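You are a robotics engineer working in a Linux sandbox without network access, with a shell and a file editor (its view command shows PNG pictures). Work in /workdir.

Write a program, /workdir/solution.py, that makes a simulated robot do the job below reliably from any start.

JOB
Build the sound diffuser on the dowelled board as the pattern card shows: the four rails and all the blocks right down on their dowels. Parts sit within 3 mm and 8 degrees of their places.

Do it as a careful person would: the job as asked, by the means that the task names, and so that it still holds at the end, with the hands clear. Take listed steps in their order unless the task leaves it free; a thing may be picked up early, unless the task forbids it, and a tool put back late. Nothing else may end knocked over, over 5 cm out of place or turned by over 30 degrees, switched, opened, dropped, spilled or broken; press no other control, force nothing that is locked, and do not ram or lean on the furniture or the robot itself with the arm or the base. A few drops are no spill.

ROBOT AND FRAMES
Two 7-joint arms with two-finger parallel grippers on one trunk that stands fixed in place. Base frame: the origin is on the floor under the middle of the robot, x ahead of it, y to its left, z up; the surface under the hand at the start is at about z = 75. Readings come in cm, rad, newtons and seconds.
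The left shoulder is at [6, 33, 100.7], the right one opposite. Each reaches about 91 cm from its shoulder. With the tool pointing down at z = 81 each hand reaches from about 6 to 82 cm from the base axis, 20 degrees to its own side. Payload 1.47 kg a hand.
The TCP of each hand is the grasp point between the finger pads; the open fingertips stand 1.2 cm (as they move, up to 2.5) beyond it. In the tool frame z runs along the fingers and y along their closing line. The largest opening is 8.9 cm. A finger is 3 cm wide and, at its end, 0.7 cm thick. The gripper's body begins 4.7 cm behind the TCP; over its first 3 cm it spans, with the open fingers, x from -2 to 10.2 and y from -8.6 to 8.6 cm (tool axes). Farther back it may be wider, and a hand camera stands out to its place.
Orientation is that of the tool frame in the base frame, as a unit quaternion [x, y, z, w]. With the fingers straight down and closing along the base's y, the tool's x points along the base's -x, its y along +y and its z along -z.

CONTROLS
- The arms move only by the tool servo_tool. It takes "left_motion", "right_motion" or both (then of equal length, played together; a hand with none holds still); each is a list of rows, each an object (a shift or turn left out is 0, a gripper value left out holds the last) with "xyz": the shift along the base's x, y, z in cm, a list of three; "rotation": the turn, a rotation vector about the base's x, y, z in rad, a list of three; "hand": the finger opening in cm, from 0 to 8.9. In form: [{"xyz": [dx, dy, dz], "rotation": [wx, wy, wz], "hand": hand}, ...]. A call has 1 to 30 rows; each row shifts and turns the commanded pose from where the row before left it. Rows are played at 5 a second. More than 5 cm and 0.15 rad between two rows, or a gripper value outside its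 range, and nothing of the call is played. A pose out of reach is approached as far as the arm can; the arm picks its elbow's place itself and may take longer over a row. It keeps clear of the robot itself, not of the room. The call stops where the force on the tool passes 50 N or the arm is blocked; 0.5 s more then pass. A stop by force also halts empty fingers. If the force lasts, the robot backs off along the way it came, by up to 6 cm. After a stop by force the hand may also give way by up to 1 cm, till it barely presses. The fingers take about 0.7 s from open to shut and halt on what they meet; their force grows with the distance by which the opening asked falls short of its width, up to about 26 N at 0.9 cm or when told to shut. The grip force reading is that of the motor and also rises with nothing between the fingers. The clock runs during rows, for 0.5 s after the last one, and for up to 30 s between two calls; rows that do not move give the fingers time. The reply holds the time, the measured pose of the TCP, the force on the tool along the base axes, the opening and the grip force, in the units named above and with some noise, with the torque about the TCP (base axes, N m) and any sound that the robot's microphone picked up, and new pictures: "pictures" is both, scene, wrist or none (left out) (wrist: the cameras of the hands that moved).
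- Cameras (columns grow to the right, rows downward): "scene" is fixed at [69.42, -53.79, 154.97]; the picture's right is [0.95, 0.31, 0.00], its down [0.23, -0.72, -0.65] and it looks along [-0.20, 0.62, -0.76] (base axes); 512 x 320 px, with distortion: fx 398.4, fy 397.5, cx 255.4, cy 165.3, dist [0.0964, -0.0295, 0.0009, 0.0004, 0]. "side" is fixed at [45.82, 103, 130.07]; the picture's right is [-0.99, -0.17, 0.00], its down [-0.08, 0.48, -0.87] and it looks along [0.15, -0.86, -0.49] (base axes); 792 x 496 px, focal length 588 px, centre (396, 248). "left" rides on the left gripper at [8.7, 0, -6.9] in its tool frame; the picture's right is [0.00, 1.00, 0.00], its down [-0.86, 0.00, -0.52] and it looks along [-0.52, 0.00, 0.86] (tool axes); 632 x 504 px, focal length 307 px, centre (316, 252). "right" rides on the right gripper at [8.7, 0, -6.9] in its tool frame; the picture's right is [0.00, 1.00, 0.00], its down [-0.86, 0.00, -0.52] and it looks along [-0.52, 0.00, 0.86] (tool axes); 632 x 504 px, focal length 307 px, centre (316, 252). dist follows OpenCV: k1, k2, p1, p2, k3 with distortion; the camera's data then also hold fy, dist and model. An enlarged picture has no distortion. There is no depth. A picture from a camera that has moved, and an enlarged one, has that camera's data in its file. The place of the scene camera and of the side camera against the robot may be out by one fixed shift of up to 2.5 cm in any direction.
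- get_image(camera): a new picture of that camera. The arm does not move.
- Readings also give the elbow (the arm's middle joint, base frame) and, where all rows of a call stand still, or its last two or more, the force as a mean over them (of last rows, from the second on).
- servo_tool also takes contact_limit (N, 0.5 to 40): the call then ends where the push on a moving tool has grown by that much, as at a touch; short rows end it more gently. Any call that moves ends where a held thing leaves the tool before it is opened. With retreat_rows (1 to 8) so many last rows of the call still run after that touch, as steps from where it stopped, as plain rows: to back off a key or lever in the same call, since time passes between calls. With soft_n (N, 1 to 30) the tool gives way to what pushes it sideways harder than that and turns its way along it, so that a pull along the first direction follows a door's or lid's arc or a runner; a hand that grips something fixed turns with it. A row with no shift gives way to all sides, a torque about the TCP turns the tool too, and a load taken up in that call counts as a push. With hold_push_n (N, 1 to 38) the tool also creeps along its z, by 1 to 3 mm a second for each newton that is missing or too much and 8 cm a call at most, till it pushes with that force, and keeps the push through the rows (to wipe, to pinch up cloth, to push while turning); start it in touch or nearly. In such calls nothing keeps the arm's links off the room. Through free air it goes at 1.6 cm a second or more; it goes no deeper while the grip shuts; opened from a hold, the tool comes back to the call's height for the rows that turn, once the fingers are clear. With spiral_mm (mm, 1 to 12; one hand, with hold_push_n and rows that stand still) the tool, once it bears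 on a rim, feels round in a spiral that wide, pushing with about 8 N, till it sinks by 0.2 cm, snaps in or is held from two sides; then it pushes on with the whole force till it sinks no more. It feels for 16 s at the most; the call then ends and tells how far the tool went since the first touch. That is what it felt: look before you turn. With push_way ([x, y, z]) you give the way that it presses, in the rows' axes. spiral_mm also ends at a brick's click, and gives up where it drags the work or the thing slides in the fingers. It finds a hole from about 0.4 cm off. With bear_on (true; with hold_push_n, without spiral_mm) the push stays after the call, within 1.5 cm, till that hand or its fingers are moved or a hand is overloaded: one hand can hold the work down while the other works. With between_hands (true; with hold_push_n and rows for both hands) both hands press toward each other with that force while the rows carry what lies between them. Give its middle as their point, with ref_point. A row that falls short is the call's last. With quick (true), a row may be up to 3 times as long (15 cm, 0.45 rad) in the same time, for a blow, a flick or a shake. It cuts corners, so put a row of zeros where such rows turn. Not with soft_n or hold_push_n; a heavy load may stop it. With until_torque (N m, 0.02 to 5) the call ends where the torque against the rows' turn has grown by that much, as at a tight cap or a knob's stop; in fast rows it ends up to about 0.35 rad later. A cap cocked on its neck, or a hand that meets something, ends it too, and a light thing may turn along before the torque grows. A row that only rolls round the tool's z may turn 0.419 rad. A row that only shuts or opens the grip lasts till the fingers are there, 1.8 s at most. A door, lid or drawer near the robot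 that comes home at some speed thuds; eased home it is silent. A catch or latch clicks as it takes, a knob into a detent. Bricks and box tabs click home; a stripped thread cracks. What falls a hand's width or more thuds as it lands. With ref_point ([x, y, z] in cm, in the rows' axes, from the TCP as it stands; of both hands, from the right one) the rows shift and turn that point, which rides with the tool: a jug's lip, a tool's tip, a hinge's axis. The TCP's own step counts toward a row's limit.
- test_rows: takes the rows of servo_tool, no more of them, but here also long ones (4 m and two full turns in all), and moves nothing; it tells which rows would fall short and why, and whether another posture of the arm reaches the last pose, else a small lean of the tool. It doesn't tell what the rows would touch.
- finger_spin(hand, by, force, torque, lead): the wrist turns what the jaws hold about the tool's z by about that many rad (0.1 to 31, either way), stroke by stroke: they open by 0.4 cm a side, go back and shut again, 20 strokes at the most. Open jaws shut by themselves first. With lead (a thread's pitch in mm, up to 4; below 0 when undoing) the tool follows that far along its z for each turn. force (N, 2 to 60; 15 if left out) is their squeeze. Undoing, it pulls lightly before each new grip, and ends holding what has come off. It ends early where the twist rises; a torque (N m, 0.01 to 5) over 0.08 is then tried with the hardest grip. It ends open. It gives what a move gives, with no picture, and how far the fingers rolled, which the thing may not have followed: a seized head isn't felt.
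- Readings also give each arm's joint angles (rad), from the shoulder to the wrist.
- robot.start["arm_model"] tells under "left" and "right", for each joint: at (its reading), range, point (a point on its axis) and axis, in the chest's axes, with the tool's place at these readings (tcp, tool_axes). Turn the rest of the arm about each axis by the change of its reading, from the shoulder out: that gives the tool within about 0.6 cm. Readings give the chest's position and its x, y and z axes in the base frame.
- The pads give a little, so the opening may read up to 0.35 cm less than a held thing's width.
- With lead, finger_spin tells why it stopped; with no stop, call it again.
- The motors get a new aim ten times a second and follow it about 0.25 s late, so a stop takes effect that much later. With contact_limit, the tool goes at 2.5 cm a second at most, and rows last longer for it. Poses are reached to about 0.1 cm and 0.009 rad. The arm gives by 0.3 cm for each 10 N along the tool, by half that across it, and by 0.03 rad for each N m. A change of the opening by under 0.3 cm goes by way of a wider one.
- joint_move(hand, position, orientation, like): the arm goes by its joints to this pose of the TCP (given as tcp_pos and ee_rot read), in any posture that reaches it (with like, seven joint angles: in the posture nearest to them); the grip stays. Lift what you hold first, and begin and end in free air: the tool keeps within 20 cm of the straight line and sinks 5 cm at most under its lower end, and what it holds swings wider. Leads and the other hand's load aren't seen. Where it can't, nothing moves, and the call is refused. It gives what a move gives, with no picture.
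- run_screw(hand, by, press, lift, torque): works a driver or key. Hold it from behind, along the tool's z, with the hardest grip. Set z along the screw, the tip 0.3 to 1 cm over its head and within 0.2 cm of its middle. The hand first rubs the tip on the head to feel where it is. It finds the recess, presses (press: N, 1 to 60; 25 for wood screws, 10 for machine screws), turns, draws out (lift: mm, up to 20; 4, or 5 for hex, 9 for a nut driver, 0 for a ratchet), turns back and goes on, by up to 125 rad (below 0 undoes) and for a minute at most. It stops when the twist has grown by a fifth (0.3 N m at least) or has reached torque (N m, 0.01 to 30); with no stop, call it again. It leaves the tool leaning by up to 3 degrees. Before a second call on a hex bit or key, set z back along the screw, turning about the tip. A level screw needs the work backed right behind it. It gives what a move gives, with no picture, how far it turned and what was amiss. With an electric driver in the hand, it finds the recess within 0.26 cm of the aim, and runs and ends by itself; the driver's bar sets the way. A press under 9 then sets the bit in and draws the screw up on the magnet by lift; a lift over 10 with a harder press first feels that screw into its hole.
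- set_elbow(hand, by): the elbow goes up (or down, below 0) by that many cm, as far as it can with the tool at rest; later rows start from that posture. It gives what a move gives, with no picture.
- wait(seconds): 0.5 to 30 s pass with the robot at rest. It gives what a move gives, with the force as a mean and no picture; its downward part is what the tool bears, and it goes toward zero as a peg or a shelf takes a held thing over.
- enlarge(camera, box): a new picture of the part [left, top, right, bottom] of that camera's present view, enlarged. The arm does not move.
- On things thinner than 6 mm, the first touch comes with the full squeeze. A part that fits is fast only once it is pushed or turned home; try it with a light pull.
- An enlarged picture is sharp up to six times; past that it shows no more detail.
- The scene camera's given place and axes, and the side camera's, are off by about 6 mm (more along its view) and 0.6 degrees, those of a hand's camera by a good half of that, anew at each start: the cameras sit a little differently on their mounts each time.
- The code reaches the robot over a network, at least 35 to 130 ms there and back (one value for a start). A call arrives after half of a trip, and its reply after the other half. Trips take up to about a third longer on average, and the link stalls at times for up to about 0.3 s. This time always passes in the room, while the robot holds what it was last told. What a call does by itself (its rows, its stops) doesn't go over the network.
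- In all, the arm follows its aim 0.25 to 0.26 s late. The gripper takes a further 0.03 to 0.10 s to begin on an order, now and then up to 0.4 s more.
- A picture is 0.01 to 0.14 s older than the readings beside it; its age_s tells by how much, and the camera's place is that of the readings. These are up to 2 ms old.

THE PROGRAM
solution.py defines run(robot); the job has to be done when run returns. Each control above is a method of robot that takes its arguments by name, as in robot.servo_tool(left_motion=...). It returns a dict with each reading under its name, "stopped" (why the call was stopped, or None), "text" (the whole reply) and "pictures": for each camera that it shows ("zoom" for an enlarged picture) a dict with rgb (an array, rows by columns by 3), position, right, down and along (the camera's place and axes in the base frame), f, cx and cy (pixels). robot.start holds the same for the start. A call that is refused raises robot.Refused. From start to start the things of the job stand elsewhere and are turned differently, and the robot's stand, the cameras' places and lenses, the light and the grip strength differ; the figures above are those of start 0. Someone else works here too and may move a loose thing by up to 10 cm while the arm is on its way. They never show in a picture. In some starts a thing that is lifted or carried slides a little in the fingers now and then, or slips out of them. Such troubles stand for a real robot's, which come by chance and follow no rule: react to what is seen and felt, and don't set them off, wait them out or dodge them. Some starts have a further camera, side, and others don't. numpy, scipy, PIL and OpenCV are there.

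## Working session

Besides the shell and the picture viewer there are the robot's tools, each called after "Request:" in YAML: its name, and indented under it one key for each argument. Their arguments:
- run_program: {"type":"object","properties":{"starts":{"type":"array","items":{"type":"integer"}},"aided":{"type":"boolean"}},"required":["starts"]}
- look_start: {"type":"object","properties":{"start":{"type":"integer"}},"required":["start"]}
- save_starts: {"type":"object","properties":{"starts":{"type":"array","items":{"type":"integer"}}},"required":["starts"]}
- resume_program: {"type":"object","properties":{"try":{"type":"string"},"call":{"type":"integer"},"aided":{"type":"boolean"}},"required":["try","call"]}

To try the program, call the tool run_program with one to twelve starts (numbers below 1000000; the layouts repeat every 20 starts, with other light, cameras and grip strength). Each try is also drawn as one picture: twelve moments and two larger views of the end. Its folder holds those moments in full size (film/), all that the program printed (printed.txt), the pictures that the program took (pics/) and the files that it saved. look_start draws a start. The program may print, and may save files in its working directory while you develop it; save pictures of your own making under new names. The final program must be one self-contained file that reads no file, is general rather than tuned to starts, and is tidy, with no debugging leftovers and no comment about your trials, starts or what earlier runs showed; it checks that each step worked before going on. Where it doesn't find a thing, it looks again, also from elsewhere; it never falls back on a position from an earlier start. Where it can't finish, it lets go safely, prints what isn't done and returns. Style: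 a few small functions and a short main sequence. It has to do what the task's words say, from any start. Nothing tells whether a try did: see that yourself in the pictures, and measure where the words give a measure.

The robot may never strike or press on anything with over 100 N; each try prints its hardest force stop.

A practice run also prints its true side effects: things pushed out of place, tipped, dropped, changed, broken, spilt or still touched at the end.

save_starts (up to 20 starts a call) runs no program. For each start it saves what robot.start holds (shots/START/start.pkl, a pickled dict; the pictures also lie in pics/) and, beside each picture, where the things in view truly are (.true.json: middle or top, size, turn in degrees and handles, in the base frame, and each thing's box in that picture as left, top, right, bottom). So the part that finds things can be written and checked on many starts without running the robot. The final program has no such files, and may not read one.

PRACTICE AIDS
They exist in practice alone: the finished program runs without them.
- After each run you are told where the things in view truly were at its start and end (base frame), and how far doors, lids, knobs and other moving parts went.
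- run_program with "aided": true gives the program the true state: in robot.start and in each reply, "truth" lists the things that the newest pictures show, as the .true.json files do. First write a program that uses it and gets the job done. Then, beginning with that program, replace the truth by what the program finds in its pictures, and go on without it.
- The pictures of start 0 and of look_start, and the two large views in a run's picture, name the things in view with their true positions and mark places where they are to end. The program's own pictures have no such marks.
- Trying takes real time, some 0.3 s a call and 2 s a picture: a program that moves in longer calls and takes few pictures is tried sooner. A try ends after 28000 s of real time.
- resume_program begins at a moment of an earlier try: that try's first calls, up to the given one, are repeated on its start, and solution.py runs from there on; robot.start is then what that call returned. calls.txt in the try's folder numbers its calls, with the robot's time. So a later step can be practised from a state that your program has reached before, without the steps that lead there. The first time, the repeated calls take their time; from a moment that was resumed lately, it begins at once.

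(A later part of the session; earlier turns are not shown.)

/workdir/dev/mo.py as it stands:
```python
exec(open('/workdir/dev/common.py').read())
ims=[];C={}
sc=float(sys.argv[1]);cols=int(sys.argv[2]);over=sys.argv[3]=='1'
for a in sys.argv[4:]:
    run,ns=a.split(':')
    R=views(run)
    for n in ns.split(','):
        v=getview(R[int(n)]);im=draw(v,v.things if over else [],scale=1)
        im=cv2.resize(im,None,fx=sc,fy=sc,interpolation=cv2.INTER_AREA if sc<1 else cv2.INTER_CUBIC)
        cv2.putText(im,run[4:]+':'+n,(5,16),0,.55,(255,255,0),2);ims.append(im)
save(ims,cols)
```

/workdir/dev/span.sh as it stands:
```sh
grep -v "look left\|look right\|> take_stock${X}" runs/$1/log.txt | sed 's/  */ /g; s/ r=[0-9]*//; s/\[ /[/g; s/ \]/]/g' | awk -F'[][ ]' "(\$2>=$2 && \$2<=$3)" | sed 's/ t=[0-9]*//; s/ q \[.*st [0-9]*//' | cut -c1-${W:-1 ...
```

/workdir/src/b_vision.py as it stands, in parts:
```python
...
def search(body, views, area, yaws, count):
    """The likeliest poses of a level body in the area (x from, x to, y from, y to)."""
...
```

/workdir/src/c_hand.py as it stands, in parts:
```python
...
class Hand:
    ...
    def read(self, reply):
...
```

View /workdir/pics/a.png

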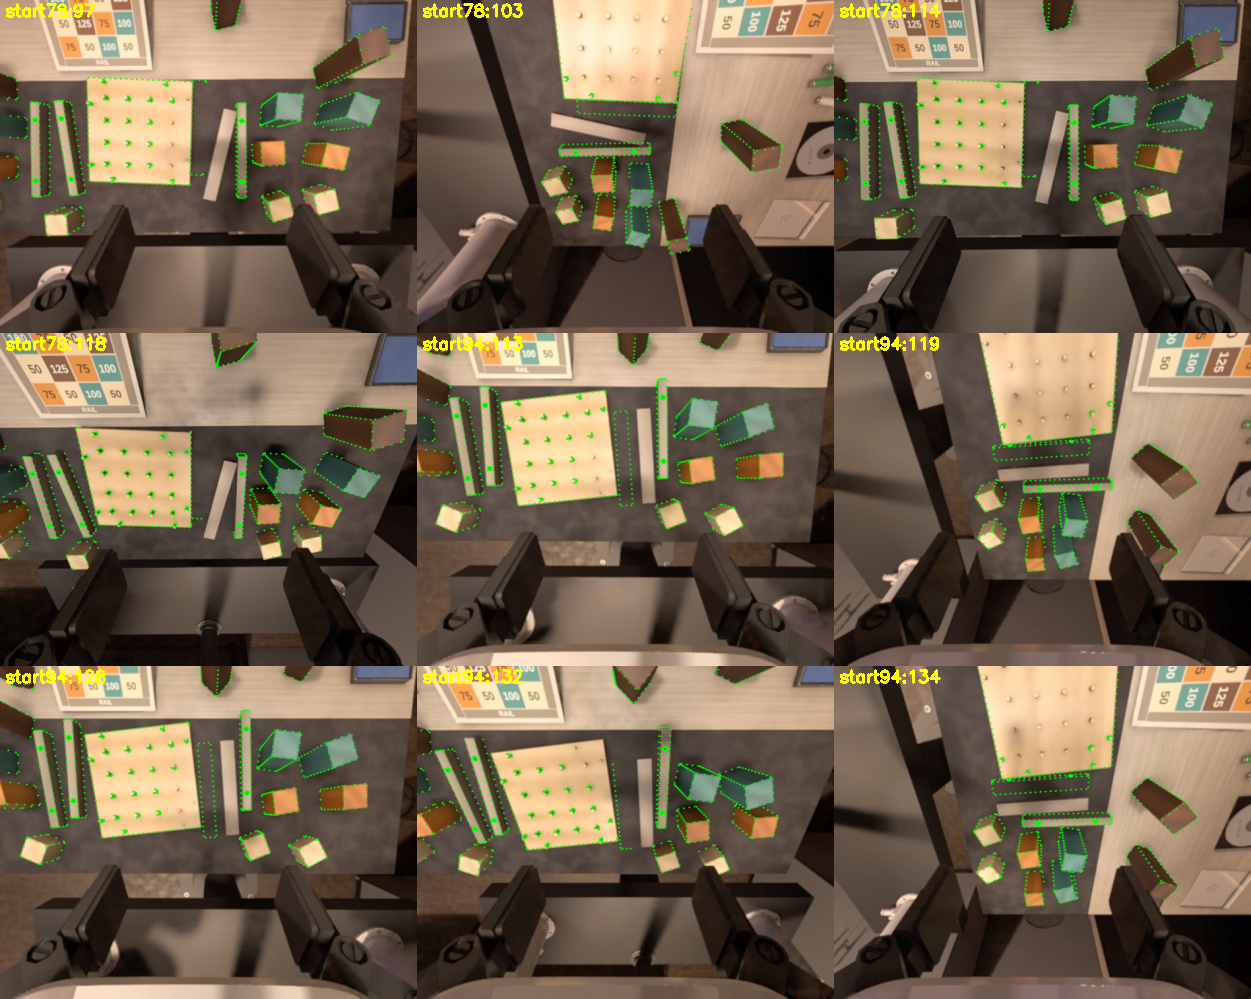

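```bash
cd /workdir && sed -n 1,260p src/b_vision.py
```

```text
# ---------------------------------------------------------------- seeing

ON_TABLE = np.eye(6)[[0, 1, 5]]
CELL = 0.2
CLEAR_HOLE, NO_HOLE = 0.58, 0.88
RANDOM = np.random.default_rng(0)


class View:
    """A hand camera's picture. `camera.mount` is the measured error of that camera's given pose."""

    def __init__(self, picture, camera, hand_pose, opening):
        self.camera, self.in_front = camera, gripper_boxes(hand_pose, opening)[:-3]
        self.given = frame(picture["position"])
        axes = np.array([picture["right"], picture["down"], picture["along"]]).T
        self.given[:3, :3] = Rotation.from_matrix(axes).as_matrix()
        self.f, self.middle = picture["f"], np.array([picture["cx"], picture["cy"]]) - 0.5
        self.image = cv2.GaussianBlur(np.asarray(picture["rgb"], np.float32), (0, 0), 0.7)

    @property
    def pose(self):
        return self.given @ self.camera.mount

    @property
    def eye(self):
        return self.pose[:3, 3]

    def project(self, points):
        local = apply(inverse(self.pose), points)
        return self.f * local[..., :2] / np.maximum(local[..., 2:], 1e-3) + self.middle

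    def sees(self, points, others=()):
        seen = (abs(self.project(points) - self.middle) < self.middle - 4).all(1)
        eye = self.eye
        for box in [*self.in_front, *others]:
            seen[seen] = ~box.hides(eye, points[seen])
        return seen

    def sample(self, pixels):
        pixels = np.asarray(pixels, np.float32)
        return cv2.remap(self.image, pixels[..., 0], pixels[..., 1], cv2.INTER_LINEAR,
                         borderMode=cv2.BORDER_REPLICATE)


class Edges:
    """The picture's contrast across the visible edges of a body, up to `reach` pixels to each side."""

    def __init__(self, view, body, others, reach):
        points, tangents = body.contour(view)
        seen = view.sees(points, [box for other in {body, *others} for box in other.boxes()])
        points, tangents = points[seen], tangents[seen]
        self.count, self.offsets = len(points), np.arange(-reach, reach + 0.25, 0.5)
        if not self.count:
            return
        pixels = view.project(points)
        along = unit(view.project(points + 0.01 * tangents) - pixels)
        across = along @ [[0, 1], [-1, 0]]
        line = pixels[:, None] + np.arange(-reach - 1, reach + 1.25, 0.5)[:, None] * across[:, None]
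        colours = sum(view.sample(line + k * along[:, None]) for k in (-1.5, 0, 1.5)) / 3
        self.slope = np.linalg.norm(colours[:, 4:] - colours[:, :-4], axis=2)
        self.contrast = self.slope / (np.linalg.norm(colours[:, 2:-2], axis=2) + 35)
        local = apply(inverse(view.pose), points)
        gradient = np.c_[across, -(across * local[:, :2]).sum(1) / local[:, 2]] * view.f / local[:, 2:]
        self.by_mount = -np.c_[gradient, np.cross(local, gradient)]
        local, gradient = apply(inverse(body.pose), points), gradient @ view.pose[:3, :3].T @ body.pose[:3, :3]
        self.by_body = np.c_[gradient, np.cross(local, gradient)]

    def peaks(self):
        """Per point: the offset of the clearest edge near by, and how clear it is (0 to 1)."""
        left, middle, right = self.slope[:, :-2], self.slope[:, 1:-1], self.slope[:, 2:]
        offsets = self.offsets[1:-1] + 0.25 * (left - right) / np.minimum(left - 2 * middle + right, -1e-6)
        contrast = self.contrast[:, 1:-1] * ((middle >= left) & (middle >= right))
        best = (contrast / (1 + (self.offsets[1:-1] / self.offsets[-1] * 2) ** 2)).argmax(1)
        rows = np.arange(self.count)
        clear = np.clip((contrast[rows, best] - 0.025) / 0.1, 0, 1)
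        return np.where(clear > 0, offsets[rows, best], 0), clear


def edges_in(views, body, others, reach):
    return [edges for edges in (Edges(view, body, others, reach) for view in views) if edges.count]


def sweep(body, views, others, moves, spans):
    """Moves the body to where its edges match best, by up to `spans` along each of its `moves`."""
    found = edges_in(views, body, others, 40)
    if not found:
        return
    rates = np.vstack([edges.by_body for edges in found]) @ moves.T
    contrast = np.vstack([edges.contrast for edges in found])
    contrast = np.sqrt(np.minimum(contrast, 0.4))
    contrast = cv2.GaussianBlur(contrast, (9, 1), 1.5) - cv2.GaussianBlur(contrast, (41, 1), 8)
    counts = np.clip(np.percentile(abs(rates), 85, axis=0) * spans / 1.5, 1, 12).astype(int)
    grid = np.array(list(itertools.product(*(np.linspace(-s, s, 2 * n + 1) for s, n in zip(spans, counts)))))
    keep = np.arange(0, len(rates), len(rates) // 400 + 1)
    columns = np.clip(np.rint(rates[keep] @ grid.T * 2 + 80), 0, 160).astype(int)
    score = contrast[keep[:, None], columns].mean(0) - 0.01 * np.linalg.norm(grid / spans, axis=1)
    body.pose = body.pose @ twist(grid[score.argmax()] @ moves)


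def solve(rates, offsets, clear, stiffness):
    """A robust least-squares step."""
    step = np.zeros(rates.shape[1])
    for tolerance in (3, 1.5, 0.8, 0.5, 0.5):
        weights = clear / (1 + ((offsets - rates @ step) / tolerance) ** 2)
        step = np.linalg.solve(rates.T * weights @ rates + np.diag(stiffness), rates.T @ (weights * offsets))
    return step


def match(body, views, others):
    """How much of the body's outline the pictures show (0 to 1), and at how many points they could."""
    peaks = [edges.peaks() for edges in edges_in(views, body, others, 3)]
    if not peaks:
        return 0.0, 0
    offsets, clear = np.hstack(peaks)
    return float(np.mean(clear * (abs(offsets) < 1.3))), len(clear)


def refine(body, views, others, moves, spans):
    """Draws the body's edges onto the nearest ones in the pictures and tells how well it then matches."""
    for reach in (4, 3, 2):
        found = edges_in(views, body, others, reach)
        if found:
            rates = np.vstack([edges.by_body for edges in found]) @ moves.T
            offsets, clear = np.hstack([edges.peaks() for edges in found])
            body.pose = body.pose @ twist(solve(rates, offsets, clear, 1 / np.square(spans)) @ moves)
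    return match(body, views, others)[0]


def best_of(fits):
    """The best of these matches, each given with its pose; a very good one ends the search."""
    best = None
    for one in fits:
        best = one if not best or one[0] > best[0] else best
        if best[0] > 0.85:
            break
    return best


def fit(body, views, others=(), spans=(0.6, 0.6, 0.1)):
    """Shifts and turns the body on its level to fit the pictures, and tells how well it then matches."""
    moves = ON_TABLE @ np.kron(np.eye(2), body.pose[:3, :3])

    def swept(pose):
        body.pose = pose
        sweep(body, views, others, moves, np.array(spans))
        return refine(body, views, others, moves, spans), body.pose

    start = body.pose
    quality, pose = refine(body, views, others, moves, spans), body.pose
    if quality < 0.8:
        quality, pose = best_of([(quality, pose), swept(start)])
    if body.kind == "rail" and 0.35 < quality < 0.7 and abs(pose[2, 0]) < 0.01:
        quality, pose = best_of(swept(pose @ frame((along, 0, 0))) for along in (0, 1, -1, 2, -2, 3, -3, 4, -4))
    body.pose = pose
    return quality


def fit_freely(part, views, others):
    """Fits a part that may lie aslant, and tells how well it then matches."""
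    for _ in range(3):
        quality = refine(part, views, others, np.eye(6), (0.5, 0.5, 0.5, 0.1, 0.1, 0.1))
        if quality < 0.4:
            return quality
    flat = part.flattened()
    if np.linalg.norm(flat.corners() - part.corners(), axis=1).max() < 0.7:
        part.pose = flat.pose
        quality = max(quality, fit(part, views, others))
    return quality


def fit_load(part, hand_pose, view, others):
    """Fits a held part, which may have slid and turned between the pads, and tells how well it then matches."""
    grip = inverse(part.pose) @ hand_pose
    axes, spans = grip[:3, :3].T, np.array([0.5, 0.2, 0.5, 0.01, 0.12, 0.01])

    def swept(slid, *sweeps):
        part.pose = hand_pose @ frame(slid) @ inverse(grip)
        pivot = grip[:3, 3] - slid @ axes
        moves = np.block([[axes, np.zeros((3, 3))], [np.cross(pivot, axes), axes]])
        for chosen in [1], *sweeps:
            sweep(part, [view], others, moves[chosen], spans[chosen] * 1.6)
        quality = refine(part, [view], others, moves, spans)
        return quality * min(match(part, [view], others)[1] / 45, 1), part.pose

    starts = [((0, 0, 0), [0, 1], [0, 1])] + [((x, 0, 0),) for x in (0, 0.4, -0.4)]
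    starts += [((0, 0, -z), [0, 2, 4], [0, 1]) for z in (0, 0.8, 1.6, 2.4)]
    best = best_of(swept(*start) for start in starts)
    if best[0] < 0.65:
        slides = -apply(inverse(grip), Box(np.eye(4), 2 * part.half + 2).grid(1.0)) * (1, 0, 1)
        slides = sorted(slides[first_of_each(slides * 3)], key=np.linalg.norm)
        best = best_of([best, best_of(swept(slid, [0, 2, 4], [0, 1]) for slid in slides)])
    quality, part.pose = best
    return quality


def fit_mount(camera, board, views, others, moves):
    """Fits the camera's mount, and the board along its `moves`, to pictures of the board."""
    def fitted(mount, pose):
        camera.mount, board.pose = mount, pose
        for reach in (9, 7, 5, 4, 3, 2, 2) * 3:
            found = edges_in(views, board, others, reach)
            if found:
                rates = np.vstack([np.c_[edges.by_mount, edges.by_body @ moves.T] for edges in found])
                offsets, clear = np.hstack([edges.peaks() for edges in found])
                step = solve(rates, offsets, clear, np.r_[[10] * 3, [1e4] * 3, [10] * len(moves)])
                camera.mount = camera.mount @ twist(step[:6])
                board.pose = board.pose @ twist(step[6:] @ moves)
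        return match(board, views, others)[0], camera.mount, board.pose

    start, mounts = board.pose, [camera.mount, *map(twist, RANDOM.normal(0, np.repeat((0.4, 0.006), 3), (12, 6)))]
    quality, camera.mount, board.pose = best_of(fitted(mount, start) for mount in mounts)
    return quality


def blurred(field, width):
    return cv2.GaussianBlur(field.real, (0, 0), width) + 1j * cv2.GaussianBlur(field.imag, (0, 0), width)


def edge_field(views, xs, ys, z):
    """The edges that the pictures agree on in the level plane z, as complex numbers of twice their direction."""
    grid = np.stack([*np.meshgrid(xs, ys, indexing="ij"), np.full((len(xs), len(ys)), z)], -1)
    total, cover = np.zeros(grid.shape[:2], np.complex64), np.zeros(grid.shape[:2], np.float32)
    for view in views:
        coarse = grid[2::4, 2::4]
        steep = np.clip((unit(view.eye - coarse)[..., 2] - 0.45) / 0.35, 0, 1)
        weight = steep * view.sees(coarse.reshape(-1, 3)).reshape(steep.shape)
        if not weight.any():
            continue
        weight = cv2.resize(cv2.erode(weight.astype(np.float32), None), grid.shape[1::-1])
        plane = view.sample(view.project(grid))
        slope = cv2.Sobel(plane, -1, 0, 1, scale=0.25) + 1j * cv2.Sobel(plane, -1, 1, 0, scale=0.25)
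        field = (slope ** 2).sum(2) / (np.linalg.norm(plane, axis=2) + 35) ** 2
        total += weight * field / (abs(field) + 0.03)
        cover += weight
    return blurred(total / (cover + 0.3), 1)


def top_sides(body, yaw):
    """The sides of the body's top faces at that yaw: height, direction of the normal, and points."""
    for (pose, half), (axis, sign) in itertools.product(body.tops(), itertools.product((0, 1), (-1, 1))):
        pose = frame(yaw=yaw) @ pose
        points = np.zeros((int(3 + 1.2 * half[1 - axis]), 3))
        points[:, axis], points[:, 2] = sign * half[axis], half[2]
        points[:, 1 - axis] = np.linspace(-1, 1, len(points)) * (half[1 - axis] - 0.4)
        points = apply(pose, points)
        yield round(body.centre[2] + points[0, 2], 1), np.radians(heading(pose) + 90 * axis), points[:, :2]


def search(body, views, area, yaws, count):
    """The likeliest poses of a level body in the area (x from, x to, y from, y to)."""
    pad = int(np.hypot(*body.half[:2]) / CELL) + 2
    xs, ys = (np.arange(low - pad * CELL, high + pad * CELL, CELL) for low, high in (area[:2], area[2:]))
    rows, columns = len(xs) - 2 * pad, len(ys) - 2 * pad
    fields, best, best_yaw = {}, np.zeros((rows, columns), np.float32), np.zeros((rows, columns))
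    for yaw in yaws:
        sides = []
        for z, normal, points in top_sides(body, yaw):
            if z not in fields:
                fields[z] = edge_field(views, xs, ys, z)
```

```bash
cd /workdir && sed -n 261,440p src/b_vision.py; cat dev/common.py
```

```text
            line = sum(fields[z][i:i + rows, j:j + columns] for i, j in np.rint(points / CELL).astype(int) + pad)
            sides.append(np.sqrt(np.maximum((line * np.complex64(np.exp(-2j * normal))).real / len(points), 0)))
        score = np.mean(sides, 0) ** 2
        best_yaw[score > best] = yaw
        best = np.maximum(best, score)
    peaks = np.argwhere((best == cv2.dilate(best, np.ones((9, 9)))) & (best > 0.03))
    peaks = sorted(map(tuple, peaks), key=lambda peak: -best[peak])[:count]
    return [frame((xs[i + pad], ys[j + pad], body.centre[2]), best_yaw[i, j]) for i, j in peaks]


def shade(colours):
    """Brightness, red over green and green over blue, on a log scale."""
    return np.log(colours + 8.0) @ [[0.1, 1, 0], [0.1, -1, 1], [0.1, 0, -1]]


def colours_at(points, views, others):
    """The colours at those of the points that are in sight, for each picture."""
    boxes = [box for other in others for box in other.boxes()]
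    return [view.sample(view.project(points[None]))[0, view.sees(points, boxes)] for view in views]


def has_its_colour(part, views, others):
    turn = part.uppermost()
    points = part.extents(turn) / 2 * list(itertools.product((-0.5, 0, 0.5), (-0.5, 0, 0.5), [1]))
    return any(np.linalg.norm(shade(np.median(colours, 0)) - SHADES[part.kind]) < 0.3
               for colours in colours_at(apply(part.pose @ turn, points), views, others) if len(colours) > 2)


def lightness_of_top(part, views, others):
    """How light the middle of the block's top is against its surround: well under NO_HOLE for the dowel hole."""
    spot = np.vstack([ring((0, 0, part.half[2]), radius, np.arange(12) * np.pi / 6)[0] for radius in (0.22, 0.65)])
    facing = [view for view in views if unit(view.eye - apply(part.pose, spot[0])) @ part.pose[:3, 2] > 0.4]
    shares = collections.defaultdict(list)
    for shift in itertools.product((-0.2, 0, 0.2), (-0.2, 0, 0.2), [0]):
        for view, colours in zip(facing, colours_at(apply(part.pose, spot + shift), facing, others)):
            if len(colours) == 24:
                shares[view].append(np.median(colours[:12].sum(1)) / (colours[12:].sum(1).min() + 1))
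    return np.median([*map(min, shares.values())]) if shares and part.kind != "rail" else NO_HOLE


class Faces:
    """Tells how well rectangles in space match the lit face of a part in one picture."""

    def __init__(self, view, kind):
        gap = shade(view.image) - SHADES[kind] - (-0.08, 0.03, 0.04)
        self.view, self.likeness = view, np.exp(-np.square(gap / 0.23).sum(2))
        slope = cv2.Sobel(view.image, -1, 1, 0, scale=0.25) + 1j * cv2.Sobel(view.image, -1, 0, 1, scale=0.25)
        field = (slope ** 2).sum(2) / (np.linalg.norm(view.image, axis=2) + 35) ** 2
        self.field = field / (abs(field) + 0.005)

    def pixels(self, points):
        return ((self.view.project(points) + 0.5) @ [1, 1j]).astype(np.complex64)

    @staticmethod
    def at(image, pixels):
        columns, rows = pixels.real.astype(int), pixels.imag.astype(int)
        inside = (columns > 0) & (columns < image.shape[1]) & (rows > 0) & (rows < image.shape[0])
        return image.take(rows * image.shape[1] + columns, mode="clip") * inside

    def colour(self, points):
        return self.at(self.likeness, self.pixels(points))

    def score(self, corners, blur):
        field, starts = blurred(self.field, blur), self.pixels(corners)
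        sides, middle = np.roll(starts, 1, 1) - starts, starts.mean(1, keepdims=True)
        lines = sum(self.at(field, starts + share * sides) for share in (0.15, 0.38, 0.62, 0.85))
        lines = -(lines * sides.conj() ** 2).real / (abs(sides) ** 2 + 1)
        colour = self.at(self.likeness, middle + 0.65 * (starts - middle)).mean(1)
        return np.sqrt(np.maximum(lines, 0)).mean(1) ** 2 * np.sqrt(colour)


class Relief:
    """The heights of the known things round a spot: the least and the greatest near each place."""

    def __init__(self, things, spot):
        self.corner, steps = spot[:2] - 200 * CELL, np.arange(400) * CELL
        ground = np.stack(np.meshgrid(steps, steps, [TABLE], indexing="ij"), -1)[:, :, 0] + (*self.corner, 0)
        heights = ground[..., 2].copy()
        for box in (box for thing in things for box in thing.solids()):
            near = abs(ground - box.centre).max(2) < np.linalg.norm(box.half) + box.centre[2] - TABLE
            enter, leave = box.crossing(ground[near], ground[near] + (0, 0, 1))
            heights[near] = np.maximum(heights[near], TABLE + leave * (enter < leave))
        self.heights = np.stack([cv2.erode(heights, np.ones((5, 5))), cv2.dilate(heights, np.ones((9, 9)))])

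    def under(self, points):
        """The most and the least room under the points."""
        cells = np.clip((points[..., :2] - self.corner) / CELL, 0, 399).astype(int)
        return points[..., 2] - self.heights[:, cells[..., 0], cells[..., 1]]


def agreed(scores):
    """The geometric mean over the pictures that give the better scores."""
    best = np.sort(scores, 0)[-max(len(scores) // 2, min(len(scores), 3)):]
    return best.prod(0) ** (1 / len(best))


def first_guesses(faces, spot, height):
    """Middles, yaws, pitches and rolls of upper faces round the spot, most of them where the colour fits."""
    middles = RANDOM.uniform(-1, 1, (400000, 3)) * (22, 22, 1) + (*spot[:2], 0.5)
    middles[:, 2] = TABLE + height + 6 * np.maximum(middles[:, 2], 0) ** 2
    odds = agreed([face.colour(middles) for face in faces]) ** 2 + 1e-9
    middles = RANDOM.choice(middles, 100000, p=odds / odds.sum())
    angles = RANDOM.triangular(-55, 0, 55, (len(middles), 2)) * RANDOM.choice((0, 0.3, 1), (len(middles), 2))
    return np.c_[middles, RANDOM.uniform(-90, 90, len(middles)), angles]


def settle(guesses, axes, half, relief, drop):
    """Lifts the guesses out of the known things, may drop some onto those, and tells how far one side hovers."""
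    steps = (np.linspace(-length, length, int(length) + 2) for length in half[:2])
    underside = np.array(list(itertools.product(*steps, [-2 * half[2]])))
    most, least = relief.under(underside @ axes.swapaxes(1, 2) + guesses[:, None, :3])
    falls = np.minimum(most.min(1), 0), most.min(1), least.min(1)
    fall = np.choose(RANDOM.integers(3, size=len(guesses)) * drop, falls)
    guesses[:, 2] -= fall
    along = underside[:, half[:2].argmax()]
    return np.maximum(np.maximum(least[:, along >= 0].min(1), least[:, along <= 0].min(1)) - fall, 0)


def first_of_each(rows):
    return np.sort(np.unique(np.rint(rows), axis=0, return_index=True)[1])


def hunt(kind, turn, views, others, spot):
    """The likeliest poses near the spot of a fallen part whose uppermost face is the z side of `turn`."""
    half, faces = Part(kind, turn).extents(turn) / 2, [Faces(view, kind) for view in views]
    guesses, relief = first_guesses(faces, spot, 2 * half[2]), Relief(others, spot)
    for spread in 1, 0.8, 0.6, 0.45, 0.3, 0.2, 0.15, 0.1:
        axes = Rotation.from_euler("ZYX", guesses[:, 3:], degrees=True).as_matrix()
        borne = np.exp(-np.square(settle(guesses, axes, half, relief, spread == 1) / (0.5 + spread)))
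        corners = half * CORNERS[[1, 3, 7, 5]] * (1, 1, 0) @ axes.swapaxes(1, 2) + guesses[:, None, :3]
        score = agreed([face.score(corners, 1 + 3 * spread) for face in faces])
        order = np.argsort([-score * (0.3 + borne), -score])[:, :6000].T.ravel()
        order = order[first_of_each(guesses[order] / (1.5, 1.5, 2, 30, 30, 30))]
        middles = guesses[order, :3] - half[2] * axes[order, :, 2]
        free = np.min([box.distance(middles) for other in others for box in other.boxes()], 0) > half.min() / 2
        order, middles = order[free][:400], middles[free][:400]
        steps = RANDOM.normal(0, spread, (40, len(order), 6)) * (0.7, 0.7, 0.7, 8, 10, 10)
        guesses = np.vstack([guesses[order], *(guesses[order] + steps)])
    chosen = np.union1d(first_of_each(middles / 4)[:16], np.arange(len(order))[:6])
    return [frame(middles[i]) @ twist(np.r_[0, 0, 0, Rotation.from_matrix(axes[order[i]]).as_rotvec()]) @ turn.T
            for i in chosen]


def card_cells(view, board):
    """The shades and the pose of the 4 x 4 coloured cells that stand tilted behind the board."""
    plane, steps, pad = frame(board.centre + (21, 0, 5), pitch=-30), np.arange(-24, 24, CELL), 40
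    grid = apply(plane, np.stack(np.meshgrid(steps, steps, [0], indexing="ij"), -1)[:, :, 0])
    shades = shade(view.sample(view.project(grid)))
    shades[~view.sees(grid.reshape(-1, 3)).reshape(grid.shape[:2])] = 0
    beside_numbers = np.zeros((13, 11))
    beside_numbers[[0, 1, -2, -1]] = 1 / 44
    gaps = np.linalg.norm(shades[:, :, None] - [SHADES[colour] for colour in COLOURS], axis=-1)
    gaps, shades = (cv2.filter2D(image.astype(np.float32), -1, beside_numbers) for image in (gaps, shades))
    lattice = np.array(list(itertools.product(np.arange(4) - 1.5, np.arange(4) - 1.5, [0])))
    fits, span = [], len(steps) - 2 * pad
    for size, yaw in itertools.product(np.arange(3.0, 3.9, 0.2), range(-12, 13, 4)):
        cells = np.rint(apply(frame(yaw=yaw), size * lattice)[:, :2] / CELL).astype(int) + pad
        cost = np.sort(np.stack([gaps[i:i + span:2, j:j + span:2] for i, j in cells], -1))[..., :4].mean((2, 3))
        shift = 2 * np.array(np.unravel_index(cost.argmin(), cost.shape))
        fits.append((cost.min(), shades[tuple((cells + shift).T)], plane @ frame((*steps[shift + pad], 0), yaw)))
    return min(fits, key=lambda one: one[0])[1:]


def read_card(view, board):
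    """The card's pattern (rows away from the robot, columns to the left) and its stand; None where it is unclear."""
    shades, pose = card_cells(view, board)
    colours = np.repeat(COLOURS, 4)
    gaps = shades[:, None] - shades.mean(0) - [SHADES[colour] for colour in colours]
    gaps = np.linalg.norm(gaps - gaps.mean((0, 1)), axis=-1)
    cells, chosen = linear_sum_assignment(gaps ** 2)
    if (gaps[cells, chosen] > np.minimum(gaps.min(1), 0.22)).any():
        return None
    return colours[chosen].reshape(4, 4).tolist(), Box(pose @ frame((1, 0, -4)), (21, 19, 9))
import sys,pickle,glob,time,json
import numpy as np,cv2
np.set_printoptions(suppress=True,linewidth=200,precision=3)
for f in sorted(glob.glob('/workdir/src/*.py')): exec(compile(open(f).read(),f,'exec'))
class Cam:
    def __init__(s): s.mount=np.eye(4);s.tint=np.zeros(3)
def toolpose(r,h):
    T=frame(r[h+'_tcp_pos']);T[:3,:3]=Rotation.from_quat(r[h+'_ee_rot']).as_matrix();return T@np.diag([-1,1,-1,1])
def load(run):
    L=pickle.load(open(run+'/log.pkl','rb'));C={'left':Cam(),'right':Cam()};V=[]
    for tag,cam,box,p,r,truth in L:
        if cam not in C: continue
        v=View(p,C[cam],toolpose(r,cam),r[cam+'_opening']);v.tag=tag;v.name=cam;v.truth=truth;v.rgb=p['rgb'];V.append(v)
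    return C,V
def truth_of(s):
    T={}
    for f in glob.glob(f'/workdir/shots/{s%20}/pics/*.true.json'):
        for t in json.load(open(f))['things']: T[(t['name'],tuple(t['centre']))]=t
    return list(T.values())
def draw(v,bodies,others=(),scale=1,gamma=.7):
    im=(255*(np.clip(v.image,0,255)/255)**gamma).astype('u1')
    if scale!=1: im=cv2.resize(im,None,fx=scale,fy=scale,interpolation=cv2.INTER_CUBIC)
    for b in bodies:
        P,T=b.contour(v)
        s=v.sees(P,[x for o in {b,*others,*bodies} for x in o.boxes()])
        for q in v.project(P[s]): cv2.circle(im,tuple(np.round(((q+.5)*scale-.5)*16).astype(int)),12,(0,255,0),-1,cv2.LINE_AA,4)
    return im
def save(ims,cols,name='pics/a.png'):
    ims=list(ims)
    while len(ims)%cols: ims.append(ims[0]*0)
    cv2.imwrite('/workdir/'+name,np.vstack([np.hstack(ims[i:i+cols]) for i in range(0,len(ims),cols)])[...,::-1])
def mstr(M): return f"{M[:3,3].round(3)} {np.degrees(Rotation.from_matrix(M[:3,:3]).as_rotvec()).round(2)}"
def views(run):
    """recorded views of a run: dict n -> View with .job-like state"""
    out={}
    F=[f for f in glob.glob(f'/workdir/runs/{run}/pics/*.png') if not f.split('/')[-1].startswith('000')]
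    F.sort(key=lambda f:int(f.split('/')[-1].split('_')[0]))
    for d,f in zip(pickle.load(open(f'/workdir/runs/{run}/views.pkl','rb')),F):
        out[d['n']]=(d,f)
    return out
def getview(rec):
    d,f=rec
    g=d['given'];c=Cam();c.mount=d['mount']
    rgb=cv2.imread(f)[...,::-1]
    v=View(dict(position=g[:3,3],right=g[:3,0],down=g[:3,1],along=g[:3,2],f=306.9,cx=316,cy=252,rgb=rgb),c,d['pose'],d['opening'])
    v.d=d;v.rgb=rgb;v.board=None;v.hand=d['pose']
    if d['board']:
        v.board=Board(d['board'][0]);k=[x[0] for x in d['board'][1][4:]];v.board.lay_out([k[i:i+4] for i in range(0,16,4)])
        for s,x in zip(v.board.slots,d['board'][1]): s.filled=x[1]
    v.loose=[Part(*x) for x in d['loose']]
    v.load=d['load'] and Part(d['load'][0],d['pose']@inverse(d['load'][1]))
    v.things=[x for x in [v.board,*v.loose,v.load] if x]
    return v
```

```bash
cd /workdir && sed -n 205,210p runs/022_start94/calls.txt | cut -c1-400; ls runs/022_start94/film; grep -h "blocked" runs/0[12]*/log.txt | sed 's/.*STOP//; s/row [0-9]*//' | sort | uniq -c; grep -l "blocked" runs/0[12]*/log.txt
python3 - <<'EOF'
import re,glob,numpy as np
rows=[]
for f in glob.glob('/workdir/runs/02*/log.txt'):
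    L=open(f).read().split('\n')
    for i,l in enumerate(L):
        m=re.search(r'move ([lr]) \[(.*?)\] \[(.*?)\].* q \[(.*?)\] (-?\d+) st (\d+)',l)
        if m:
            p=np.array(m[2].split(),float);e=np.array(m[3].split(),float)
            rows.append((int(m[6]),f.split('/')[-2],l[:6],p,e,m[4],'blocked' in L[i-1]))
rows.sort(key=lambda r:r[0])
for r in rows[:60]:
    if r[3][2]<95: print(*r)
print(np.percentile([r[0] for r in rows],[0.5,1,2,5,50]))
EOF
```

```text
205 557.9 s servo_tool
206 561.8 s servo_tool
207 561.9 s get_image
208 567.1 s servo_tool
209 569.0 s test_rows
210 569.3 s test_rows
00_0s.png
01_43s.png
02_102s.png
03_174s.png
04_278s.png
05_372s.png
06_571s.png
07_757s.png
08_1048s.png
09_1433s.png
10_1588s.png
11_1804s.png
      3  stopped in  (left hand): the arm was blocked (forearm on something outside); the commanded pose is now the measured one
runs/022_start94/log.txt
10 022_start41 [54 t= [35.22 23.09 83.18] [ 37.6 -17.1 -36.2] -120.   21.  -66. False
11 021_start46 [188 t [24.48 33.43 79.  ] [71.6  0.   0. ] -60.  61. -74. False
12 022_start41 [52 t= [35.22 23.13 94.  ] [ 37.6 -17.1 -36.2]  -37.   28. -114. False
12 022_start78 [388 t [23.96 29.64 80.3 ] [90.3  0.   0. ] -58.  66. -43. False
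13 021_start46 [187 t [24.48 33.43 83.5 ] [71.6  0.   0. ] -20.  58. -97. False
13 021_start38 [189 t [23.97 29.38 79.16] [ 90.1 -15.   -0. ] -42.  51. -36. False
14 022_start41 [55 t= [37.69 21.63 79.71] [ 37.6 -17.1 -36.2] -133.   31.  -56. False
14 022_start78 [387 t [23.96 29.64 84.8 ] [90.3  0.   0. ] -43.  75. -47. False
16 021_start38 [188 t [23.97 28.22 83.51] [ 90.1 -15.   -0. ] -41.  69. -32. False
18 022_start78 [369 t [27.36 46.76 79.  ] [-1.9  0.   0. ] -24.  31. 161. False
18 022_start78 [390 t [23.94 29.53 91.1 ] [90.3  0.   0. ] -35.  88. -43. False
18 021_start46 [190 t [24.46 33.45 89.85] [71.6  0.   0. ] -36.  85. -75. False
18 021_start46 [373 t [35.25 38.37 91.07] [134.5  59.7  -0. ]  -9.  36. -83. False
18 021_start46 [378 t [35.15 38.39 92.49] [ 1.348e+02  6.000e+01 -1.000e-01]  -8.  39. -81. False
18 021_start38 [165 t [27.37 46.78 79.  ] [-2.1  0.   0. ] -44.  38. 176. False
18 022_start94 [208 t [29.35 -1.38 89.37] [117.4  89.3  18.2] -176.    0.   53. True
19 020_start34 [182 t [31.05 39.74 80.3 ] [-24.2   0.    0. ]  11.  33. 133. False
19 022_start78 [368 t [27.36 46.76 83.5 ] [-1.9  0.   0. ] -23.  45. 162. False
19 022_start78 [385 t [23.83 29.86 92.  ] [90.1  0.   0. ] -32.  87. -46. False
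19 021_start46 [185 t [24.6  33.56 92.  ] [70.8  0.   0. ] -14.  77. -97. False
19 021_start46 [375 t [35.13 38.46 80.51] [ 1.348e+02  6.000e+01 -1.000e-01]  -14.   20. -101. False
19 021_start46 [376 t [35.13 38.46 78.51] [ 1.348e+02  6.000e+01 -1.000e-01]  -15.   18. -102. False
19 022_start72 [305 t [30.44 23.02 78.1 ] [79.1  0.   0. ]   60.   45. -121. False
19 021_start38 [164 t [27.37 46.78 83.5 ] [-2.1  0.   0. ] -40.  52. 175. False
19 021_start38 [192 t [24.03 29.43 90.46] [ 90.1 -15.   -0. ] -33.  85. -36. False
19 021_start59 [187 t [32.35 29.6  79.  ] [82.8  0.   0. ]  -5.  28. -86. False
19 022_start94 [494 t [30.92 39.68 80.3 ] [-24.2   0.    0. ] -19.  34. 153. False
20 020_start34 [181 t [31.05 39.74 84.8 ] [-24.2   0.    0. ]  10.  47. 133. False
20 022_start72 [304 t [30.44 23.02 82.6 ] [79.1  0.   0. ]   53.   58. -118. False
20 021_start59 [186 t [32.35 29.6  83.5 ] [82.8  0.   0. ]  -5.  41. -86. False
20 022_start94 [493 t [30.92 39.68 84.8 ] [-24.2   0.    0. ] -18.  47. 154. False
21 021_start43 [114 t [49.74 46.98 89.55] [170.   89.4 -12.3] -175.   18.   50. False
21 022_start72 [457 t [30.75 46.02 82.8 ] [-27.8   0.    0. ] 67. 77. 74. False
21 021_start38 [186 t [23.86 28.43 92.34] [ 90.1 -15.    0. ] -30.  88. -36. False
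21 022_start63 [168 t [45.79 49.54 88.28] [171.  75.   0.] -47. -29. -54. False
21 022_start94 [222 t [30.86 -4.16 89.46] [113.5  87.5  15.7] -162.    4.   41. True
22 022_start41 [164 t [35.01 25.63 78.1 ] [70.  0.  0.]   51.   37. -131. False
22 021_start68 [184 t [34.89 34.01 80.3 ] [73.2  0.   0. ]  -10.   32. -101. False
22 020_start32 [244 t [30.78 46.04 82.8 ] [-28.1   0.    0. ] 37. 47. 96. False
22 020_start28 [184 t [35.01 33.98 80.3 ] [73.2  0.   0. ]   21.   33. -123. False
22 021_start38 [99 t= [35.83 31.84 81.03] [-176.4    0.9   -0.2] -63.  61.  51. False
23 022_start41 [78 t= [34.06 23.3  79.12] [ 70.  -14.7  -0.2] -42.  38. -50. False
23 022_start41 [79 t= [34.06 23.3  77.12] [ 70.  -14.7  -0.2] -41.  34. -50. False
23 022_start41 [163 t [35.01 25.63 82.6 ] [70.  0.  0.]   47.   51. -130. False
23 021_start68 [183 t [34.89 34.01 84.8 ] [73.2  0.   0. ]  -11.   43. -100. False
23 022_start78 [271 t [36.42 34.58 78.9 ] [174.9   0.    0. ] -3. 27. -6. False
23 022_start78 [371 t [27.38 46.76 90.55] [-1.9  0.   0. ] -20.  63. 162. False
23 021_start46 [94 t= [31.57 17.89 83.81] [-96.3   0.    0.1] 37. 48. 86. False
[21. 24. 26. 29. 43.]
```

```bash
cd /workdir && W=190 bash dev/span.sh 022_start43 135 176 | cut -c1-190; W=190 bash dev/span.sh 022_start43 245 262
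```

```text
[135] move l [57.62 41.05 77.8] [-176. 0. 0.] err [0.13 -0.04 -0.12] [0. -0.11 0.19] F [0. 0. 0.1] o 3.4 6
[136] > set_down left 
[137] place rail@[62.54 41.11 84.4] [139.2 90. 0.] hand [61.32 39.68 88.48] [-130.8 90. 0.]
[138] move l [57.68 41.03 91.68] [-176. 0. 0.] err [0.02 -0.01 -0.07] [0. -0.11 0.08] F [-0.2 -0.3 -0.8] o 2.61 
[139] move l [61.32 39.68 99.84] [-130.8 90. 0.] err [0.07 0.07 0.23] [0.11 0.14 -0.13] F [0.4 0.7 -0.8] o 2.61 
[140] load 0.89 in hand [4.09 0. -2.1] slid [0.01 0. -0.22] [-0.1 0.3 0.1]
[141] move l [61.18 39.53 89.7] [-150.1 89.7 -19.2] err [-0. 0.05 -0.13] [0.3 -0.01 0.09] F [-1.1 0. -0.5] o 2.61 6
[142] STOP stopped in row 8 (left hand): touch
[142] move l [61.18 39.53 87.7] [-150.1 89.7 -19.2] err [0.03 0.11 0.85] [0.26 -0.12 -0.02] F [-0.6 1. -0.1] o 2.61 4
[144] move l [61.21 39.64 104.74] [-150.1 89.7 -19.2] err [-0.03 0.1 0.12] [0.23 -0.04 0.02] F [-1. -0.7 0.4] o 3.41 
[145] > move_aside rail@[62.58 41.23 84.4] [139.2 90. 0.] 
[145] > pick rail@[62.58 41.23 84.4] [139.2 90. 0.] left [-5.21 0. 1.86] [0. -15. 0.] 
[146] move l [61.2 39.69 110.8] [-150.1 89.7 -19.2] err [0.05 -0.1 0.09] [0.23 -0.04 0.02] F [-0.6 -0.8 -0.4] o 3.41 
[146] > untangle 
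[147] < untangle [28. -24. -19. 120. -7. 83. 12.]
[149] move l [57.88 45.28 100.35] [139.2 75. 0.] err [0.07 0.17 -0.19] [-0.25 -0.01 0.34] F [0.4 -0.5 0.5] o 8.89 
[150] fit rail 0.65 [62.17 41.33 84.4] [139.2 90. 0.] moved [0. 0.2 0.37] [0. 0. -0.]
[151] move l [57.47 45.38 90.78] [139.2 75. 0.] err [-0.04 0.13 -0.18] [0.08 -0.31 0.34] F [1.1 0.4 0.3] o 2.45 6
[152] move l [60.76 42.54 89.61] [139.2 75. 0.] err [-0.03 0.01 0.11] [0.08 -0.31 0.34] F [-0.7 0.1 -0.2] o 2.45 6
[153] > set_down left 
[154] place rail@[55.04 39.61 76.3] [-175.4 0. 0.] hand [60.35 40.03 78.19] [-175.4 -14.8 -0.]
[155] move l [60.75 42.54 100.6] [139.2 75. 0.] err [-0.02 -0.17 0.2] [0.08 -0.31 0.34] F [-0.3 0.4 -0.4] o 1.58 
[156] move l [60.35 40.03 98.35] [-175.4 -14.8 -0.] err [-0.06 -0.09 -0.03] [0.11 -0.09 -0.2] F [0.2 -0.1 -1.] o 1.58 
[157] load 0.87 in hand [4.63 -0.05 -3.04] slid [-0.03 -0.05 0.15] [-0.1 0. 0.3]
[158] move l [60.29 39.96 79.26] [-175.7 -14.8 0.2] err [0.1 -0.03 -0.05] [0.15 -0.09 0.1] F [-0.8 0. -0.3] o 1.58 6
[159] STOP stopped in row 9 (left hand): touch
[159] move l [60.29 39.96 77.26] [-175.7 -14.8 0.2] err [0.08 -0.01 0.66] [0.14 0.03 0.1] F [-0.7 -0.4 -0.7] o 1.58 4
[161] move l [60.37 39.95 92.73] [-175.7 -14.8 0.2] err [0.31 0. 0.24] [0.19 -0.09 -0.49] F [-0.1 0.4 0.1] o 2.43 
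[162] > pick rail@[58.9 46.85 76.3] [18.8 0. 0.] left [0. 0. 1.8] [180. 0. 0.] 
[164] move l [58.9 46.85 92.38] [-161.2 0. 0.] err [-0.29 -0.02 0.24] [0.11 0.02 -0.17] F [0.8 1.1 -0.5] o 8.86 
[165] fit rail 0.94 [58.92 46.94 76.3] [18.9 0. 0.] moved [0.05 0.08 0.] [0.1 0. 0.]
[166] move l [58.92 46.94 82.6] [-161.1 0. 0.] err [-0.03 0.03 -0.24] [0.09 0.13 -0.29] F [0. 0.2 -0.4] o 2.37 6
[167] move l [58.92 46.94 78.1] [-161.1 0. 0.] err [0.09 -0.04 -0.23] [0.11 0.02 -0.29] F [-0.4 0.9 0.1] o 2.37 6
[168] > seat slot rail [-0.8 9.5] [0. 0. 0.] [180. 0. 0.] 
[169] move l [58.96 46.92 94.37] [-161.1 0. 0.] err [-0.03 -0.08 0.01] [0.11 0.02 -0.29] F [0.1 0.1 -0.1] o 1.61 
[170] move l [53.88 34.06 94.37] [-177.4 0. -0.] err [-0.03 0.04 0.06] [0.12 -0.21 -0.13] F [0. 0.8 -0.3] o 1.61 
[171] fit board 0.10 [55.58 24.55 75.9] [2.5 0. 0.] moved [0.54 -0.09 0.] [-0.2 0. 0.]
[171] > find_board 
[172] move l [49.04 24.61 106.] [180. 16. 0.] err [-0.01 -0.05 0.15] [0.24 0.26 -0.08] F [1.1 -0.6 -0.2] o 1.61 
[173] !!! TROUBLE the board was not where it had been [48.27 22.98 75.9]
[173] > recover ([48.27 22.98 75.9]) 
[173] > set_down left 
[174] move cannot [45.2 -5.51 84.47] [-0.1 90. -180.]
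[175] move cannot [41.16 -8.13 84.47] [44.9 90. -180.]
[176] move cannot [41.16 -5.9 84.47] [-45.1 90. -180.]
[247] move l [42.12 7.99 92.38] [1.1 0. 0.] err [0.12 -0.12 -0.] [-0.23 -0. -0.09] F [-0.1 0. 0.2] o 8.87 
[248] fit rail 1.00 [45.96 8.05 76.3] [-178.9 0. 0.] moved [0.1 0.02 0.] [0. 0. 0.]
[249] move l [42.02 7.97 82.6] [1.1 0. 0.] err [-0.2 0.07 -0.23] [-0.23 -0. 0.] F [-0.3 0.1 0.1] o 2.37 6
[250] move l [42.02 7.97 78.1] [1.1 0. 0.] err [0.01 -0.11 -0.01] [-0.23 -0. 0.] F [-0.5 0.2 -1.2] o 2.37 6
[251] > set_down left 
[252] place rail@[40.76 -7. 76.3] [-178.9 0. 0.] hand [36.82 -7.08 78.1] [1.1 0. -0.]
[253] move l [42.02 7.91 94.6] [1.1 0. 0.] err [0.14 -0.15 0.05] [-0.34 0.11 0.] F [0.5 -0.4 -0.1] o 1.62 
[254] move l [36.82 -7.08 94.6] [1.1 0. -0.] err [0.07 0.09 0.08] [-0.46 -0.12 -0.11] F [0. -0.1 -0.4] o 1.62 
[255] load 0.96 in hand [3.93 -0.09 -1.93] slid [-0.01 -0.09 -0.13] [0.1 -0. 0.2]
[256] move l [36.83 -6.98 79.43] [0.9 0.1 -0.1] err [0.01 0.06 0.07] [-0.37 -0.17 0.12] F [0.4 0.7 -0.7] o 1.62 6
[257] STOP stopped in row 10 (left hand): touch
[257] move l [36.83 -6.98 77.43] [0.9 0.1 -0.1] err [0.05 0.06 0.68] [-0.37 -0.17 0.12] F [-0.3 -0.8 0.4] o 1.62 4
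[259] move l [36.88 -6.92 92.39] [0.9 0.1 -0.1] err [0.22 0.23 -0.09] [-0.37 -0.17 -0.34] F [0.8 1. 0.1] o 2.42 
[260] fit rail 0.21 [48.27 13.6 78.62] [-91.8 -3.6 56.7] moved [0.84 0.12 -0.28] [-0.4 -0.7 -0.]
[260] !!! TROUBLE the rail part did not stay in its place [47.98 14.45 78.62]
[260] > recover ([47.98 14.45 78.62]) 
[260] > look_around [47.98 14.45 78.62] 
[261] move l [47.98 10.45 108.] [90. 0. 0.] err [-0.13 -0.13 0.02] [0.16 -0.32 -0.16] F [-0.5 -0.4 0.4] o 8.89 
```

```bash
cd /workdir && grep -l "board was not where" runs/0*/log.txt; python3 dev/mo.py 0.66 3 1 022_start43:140,150,157,162,165,171; python3 - <<'EOF'
import cv2,numpy as np
a=cv2.imread('/workdir/runs/022_start94/film/06_571s.png');print(a.shape)
EOF
```

```text
runs/019_start25/log.txt
runs/021_start41/log.txt
runs/022_start43/log.txt
(400, 640, 3)
```

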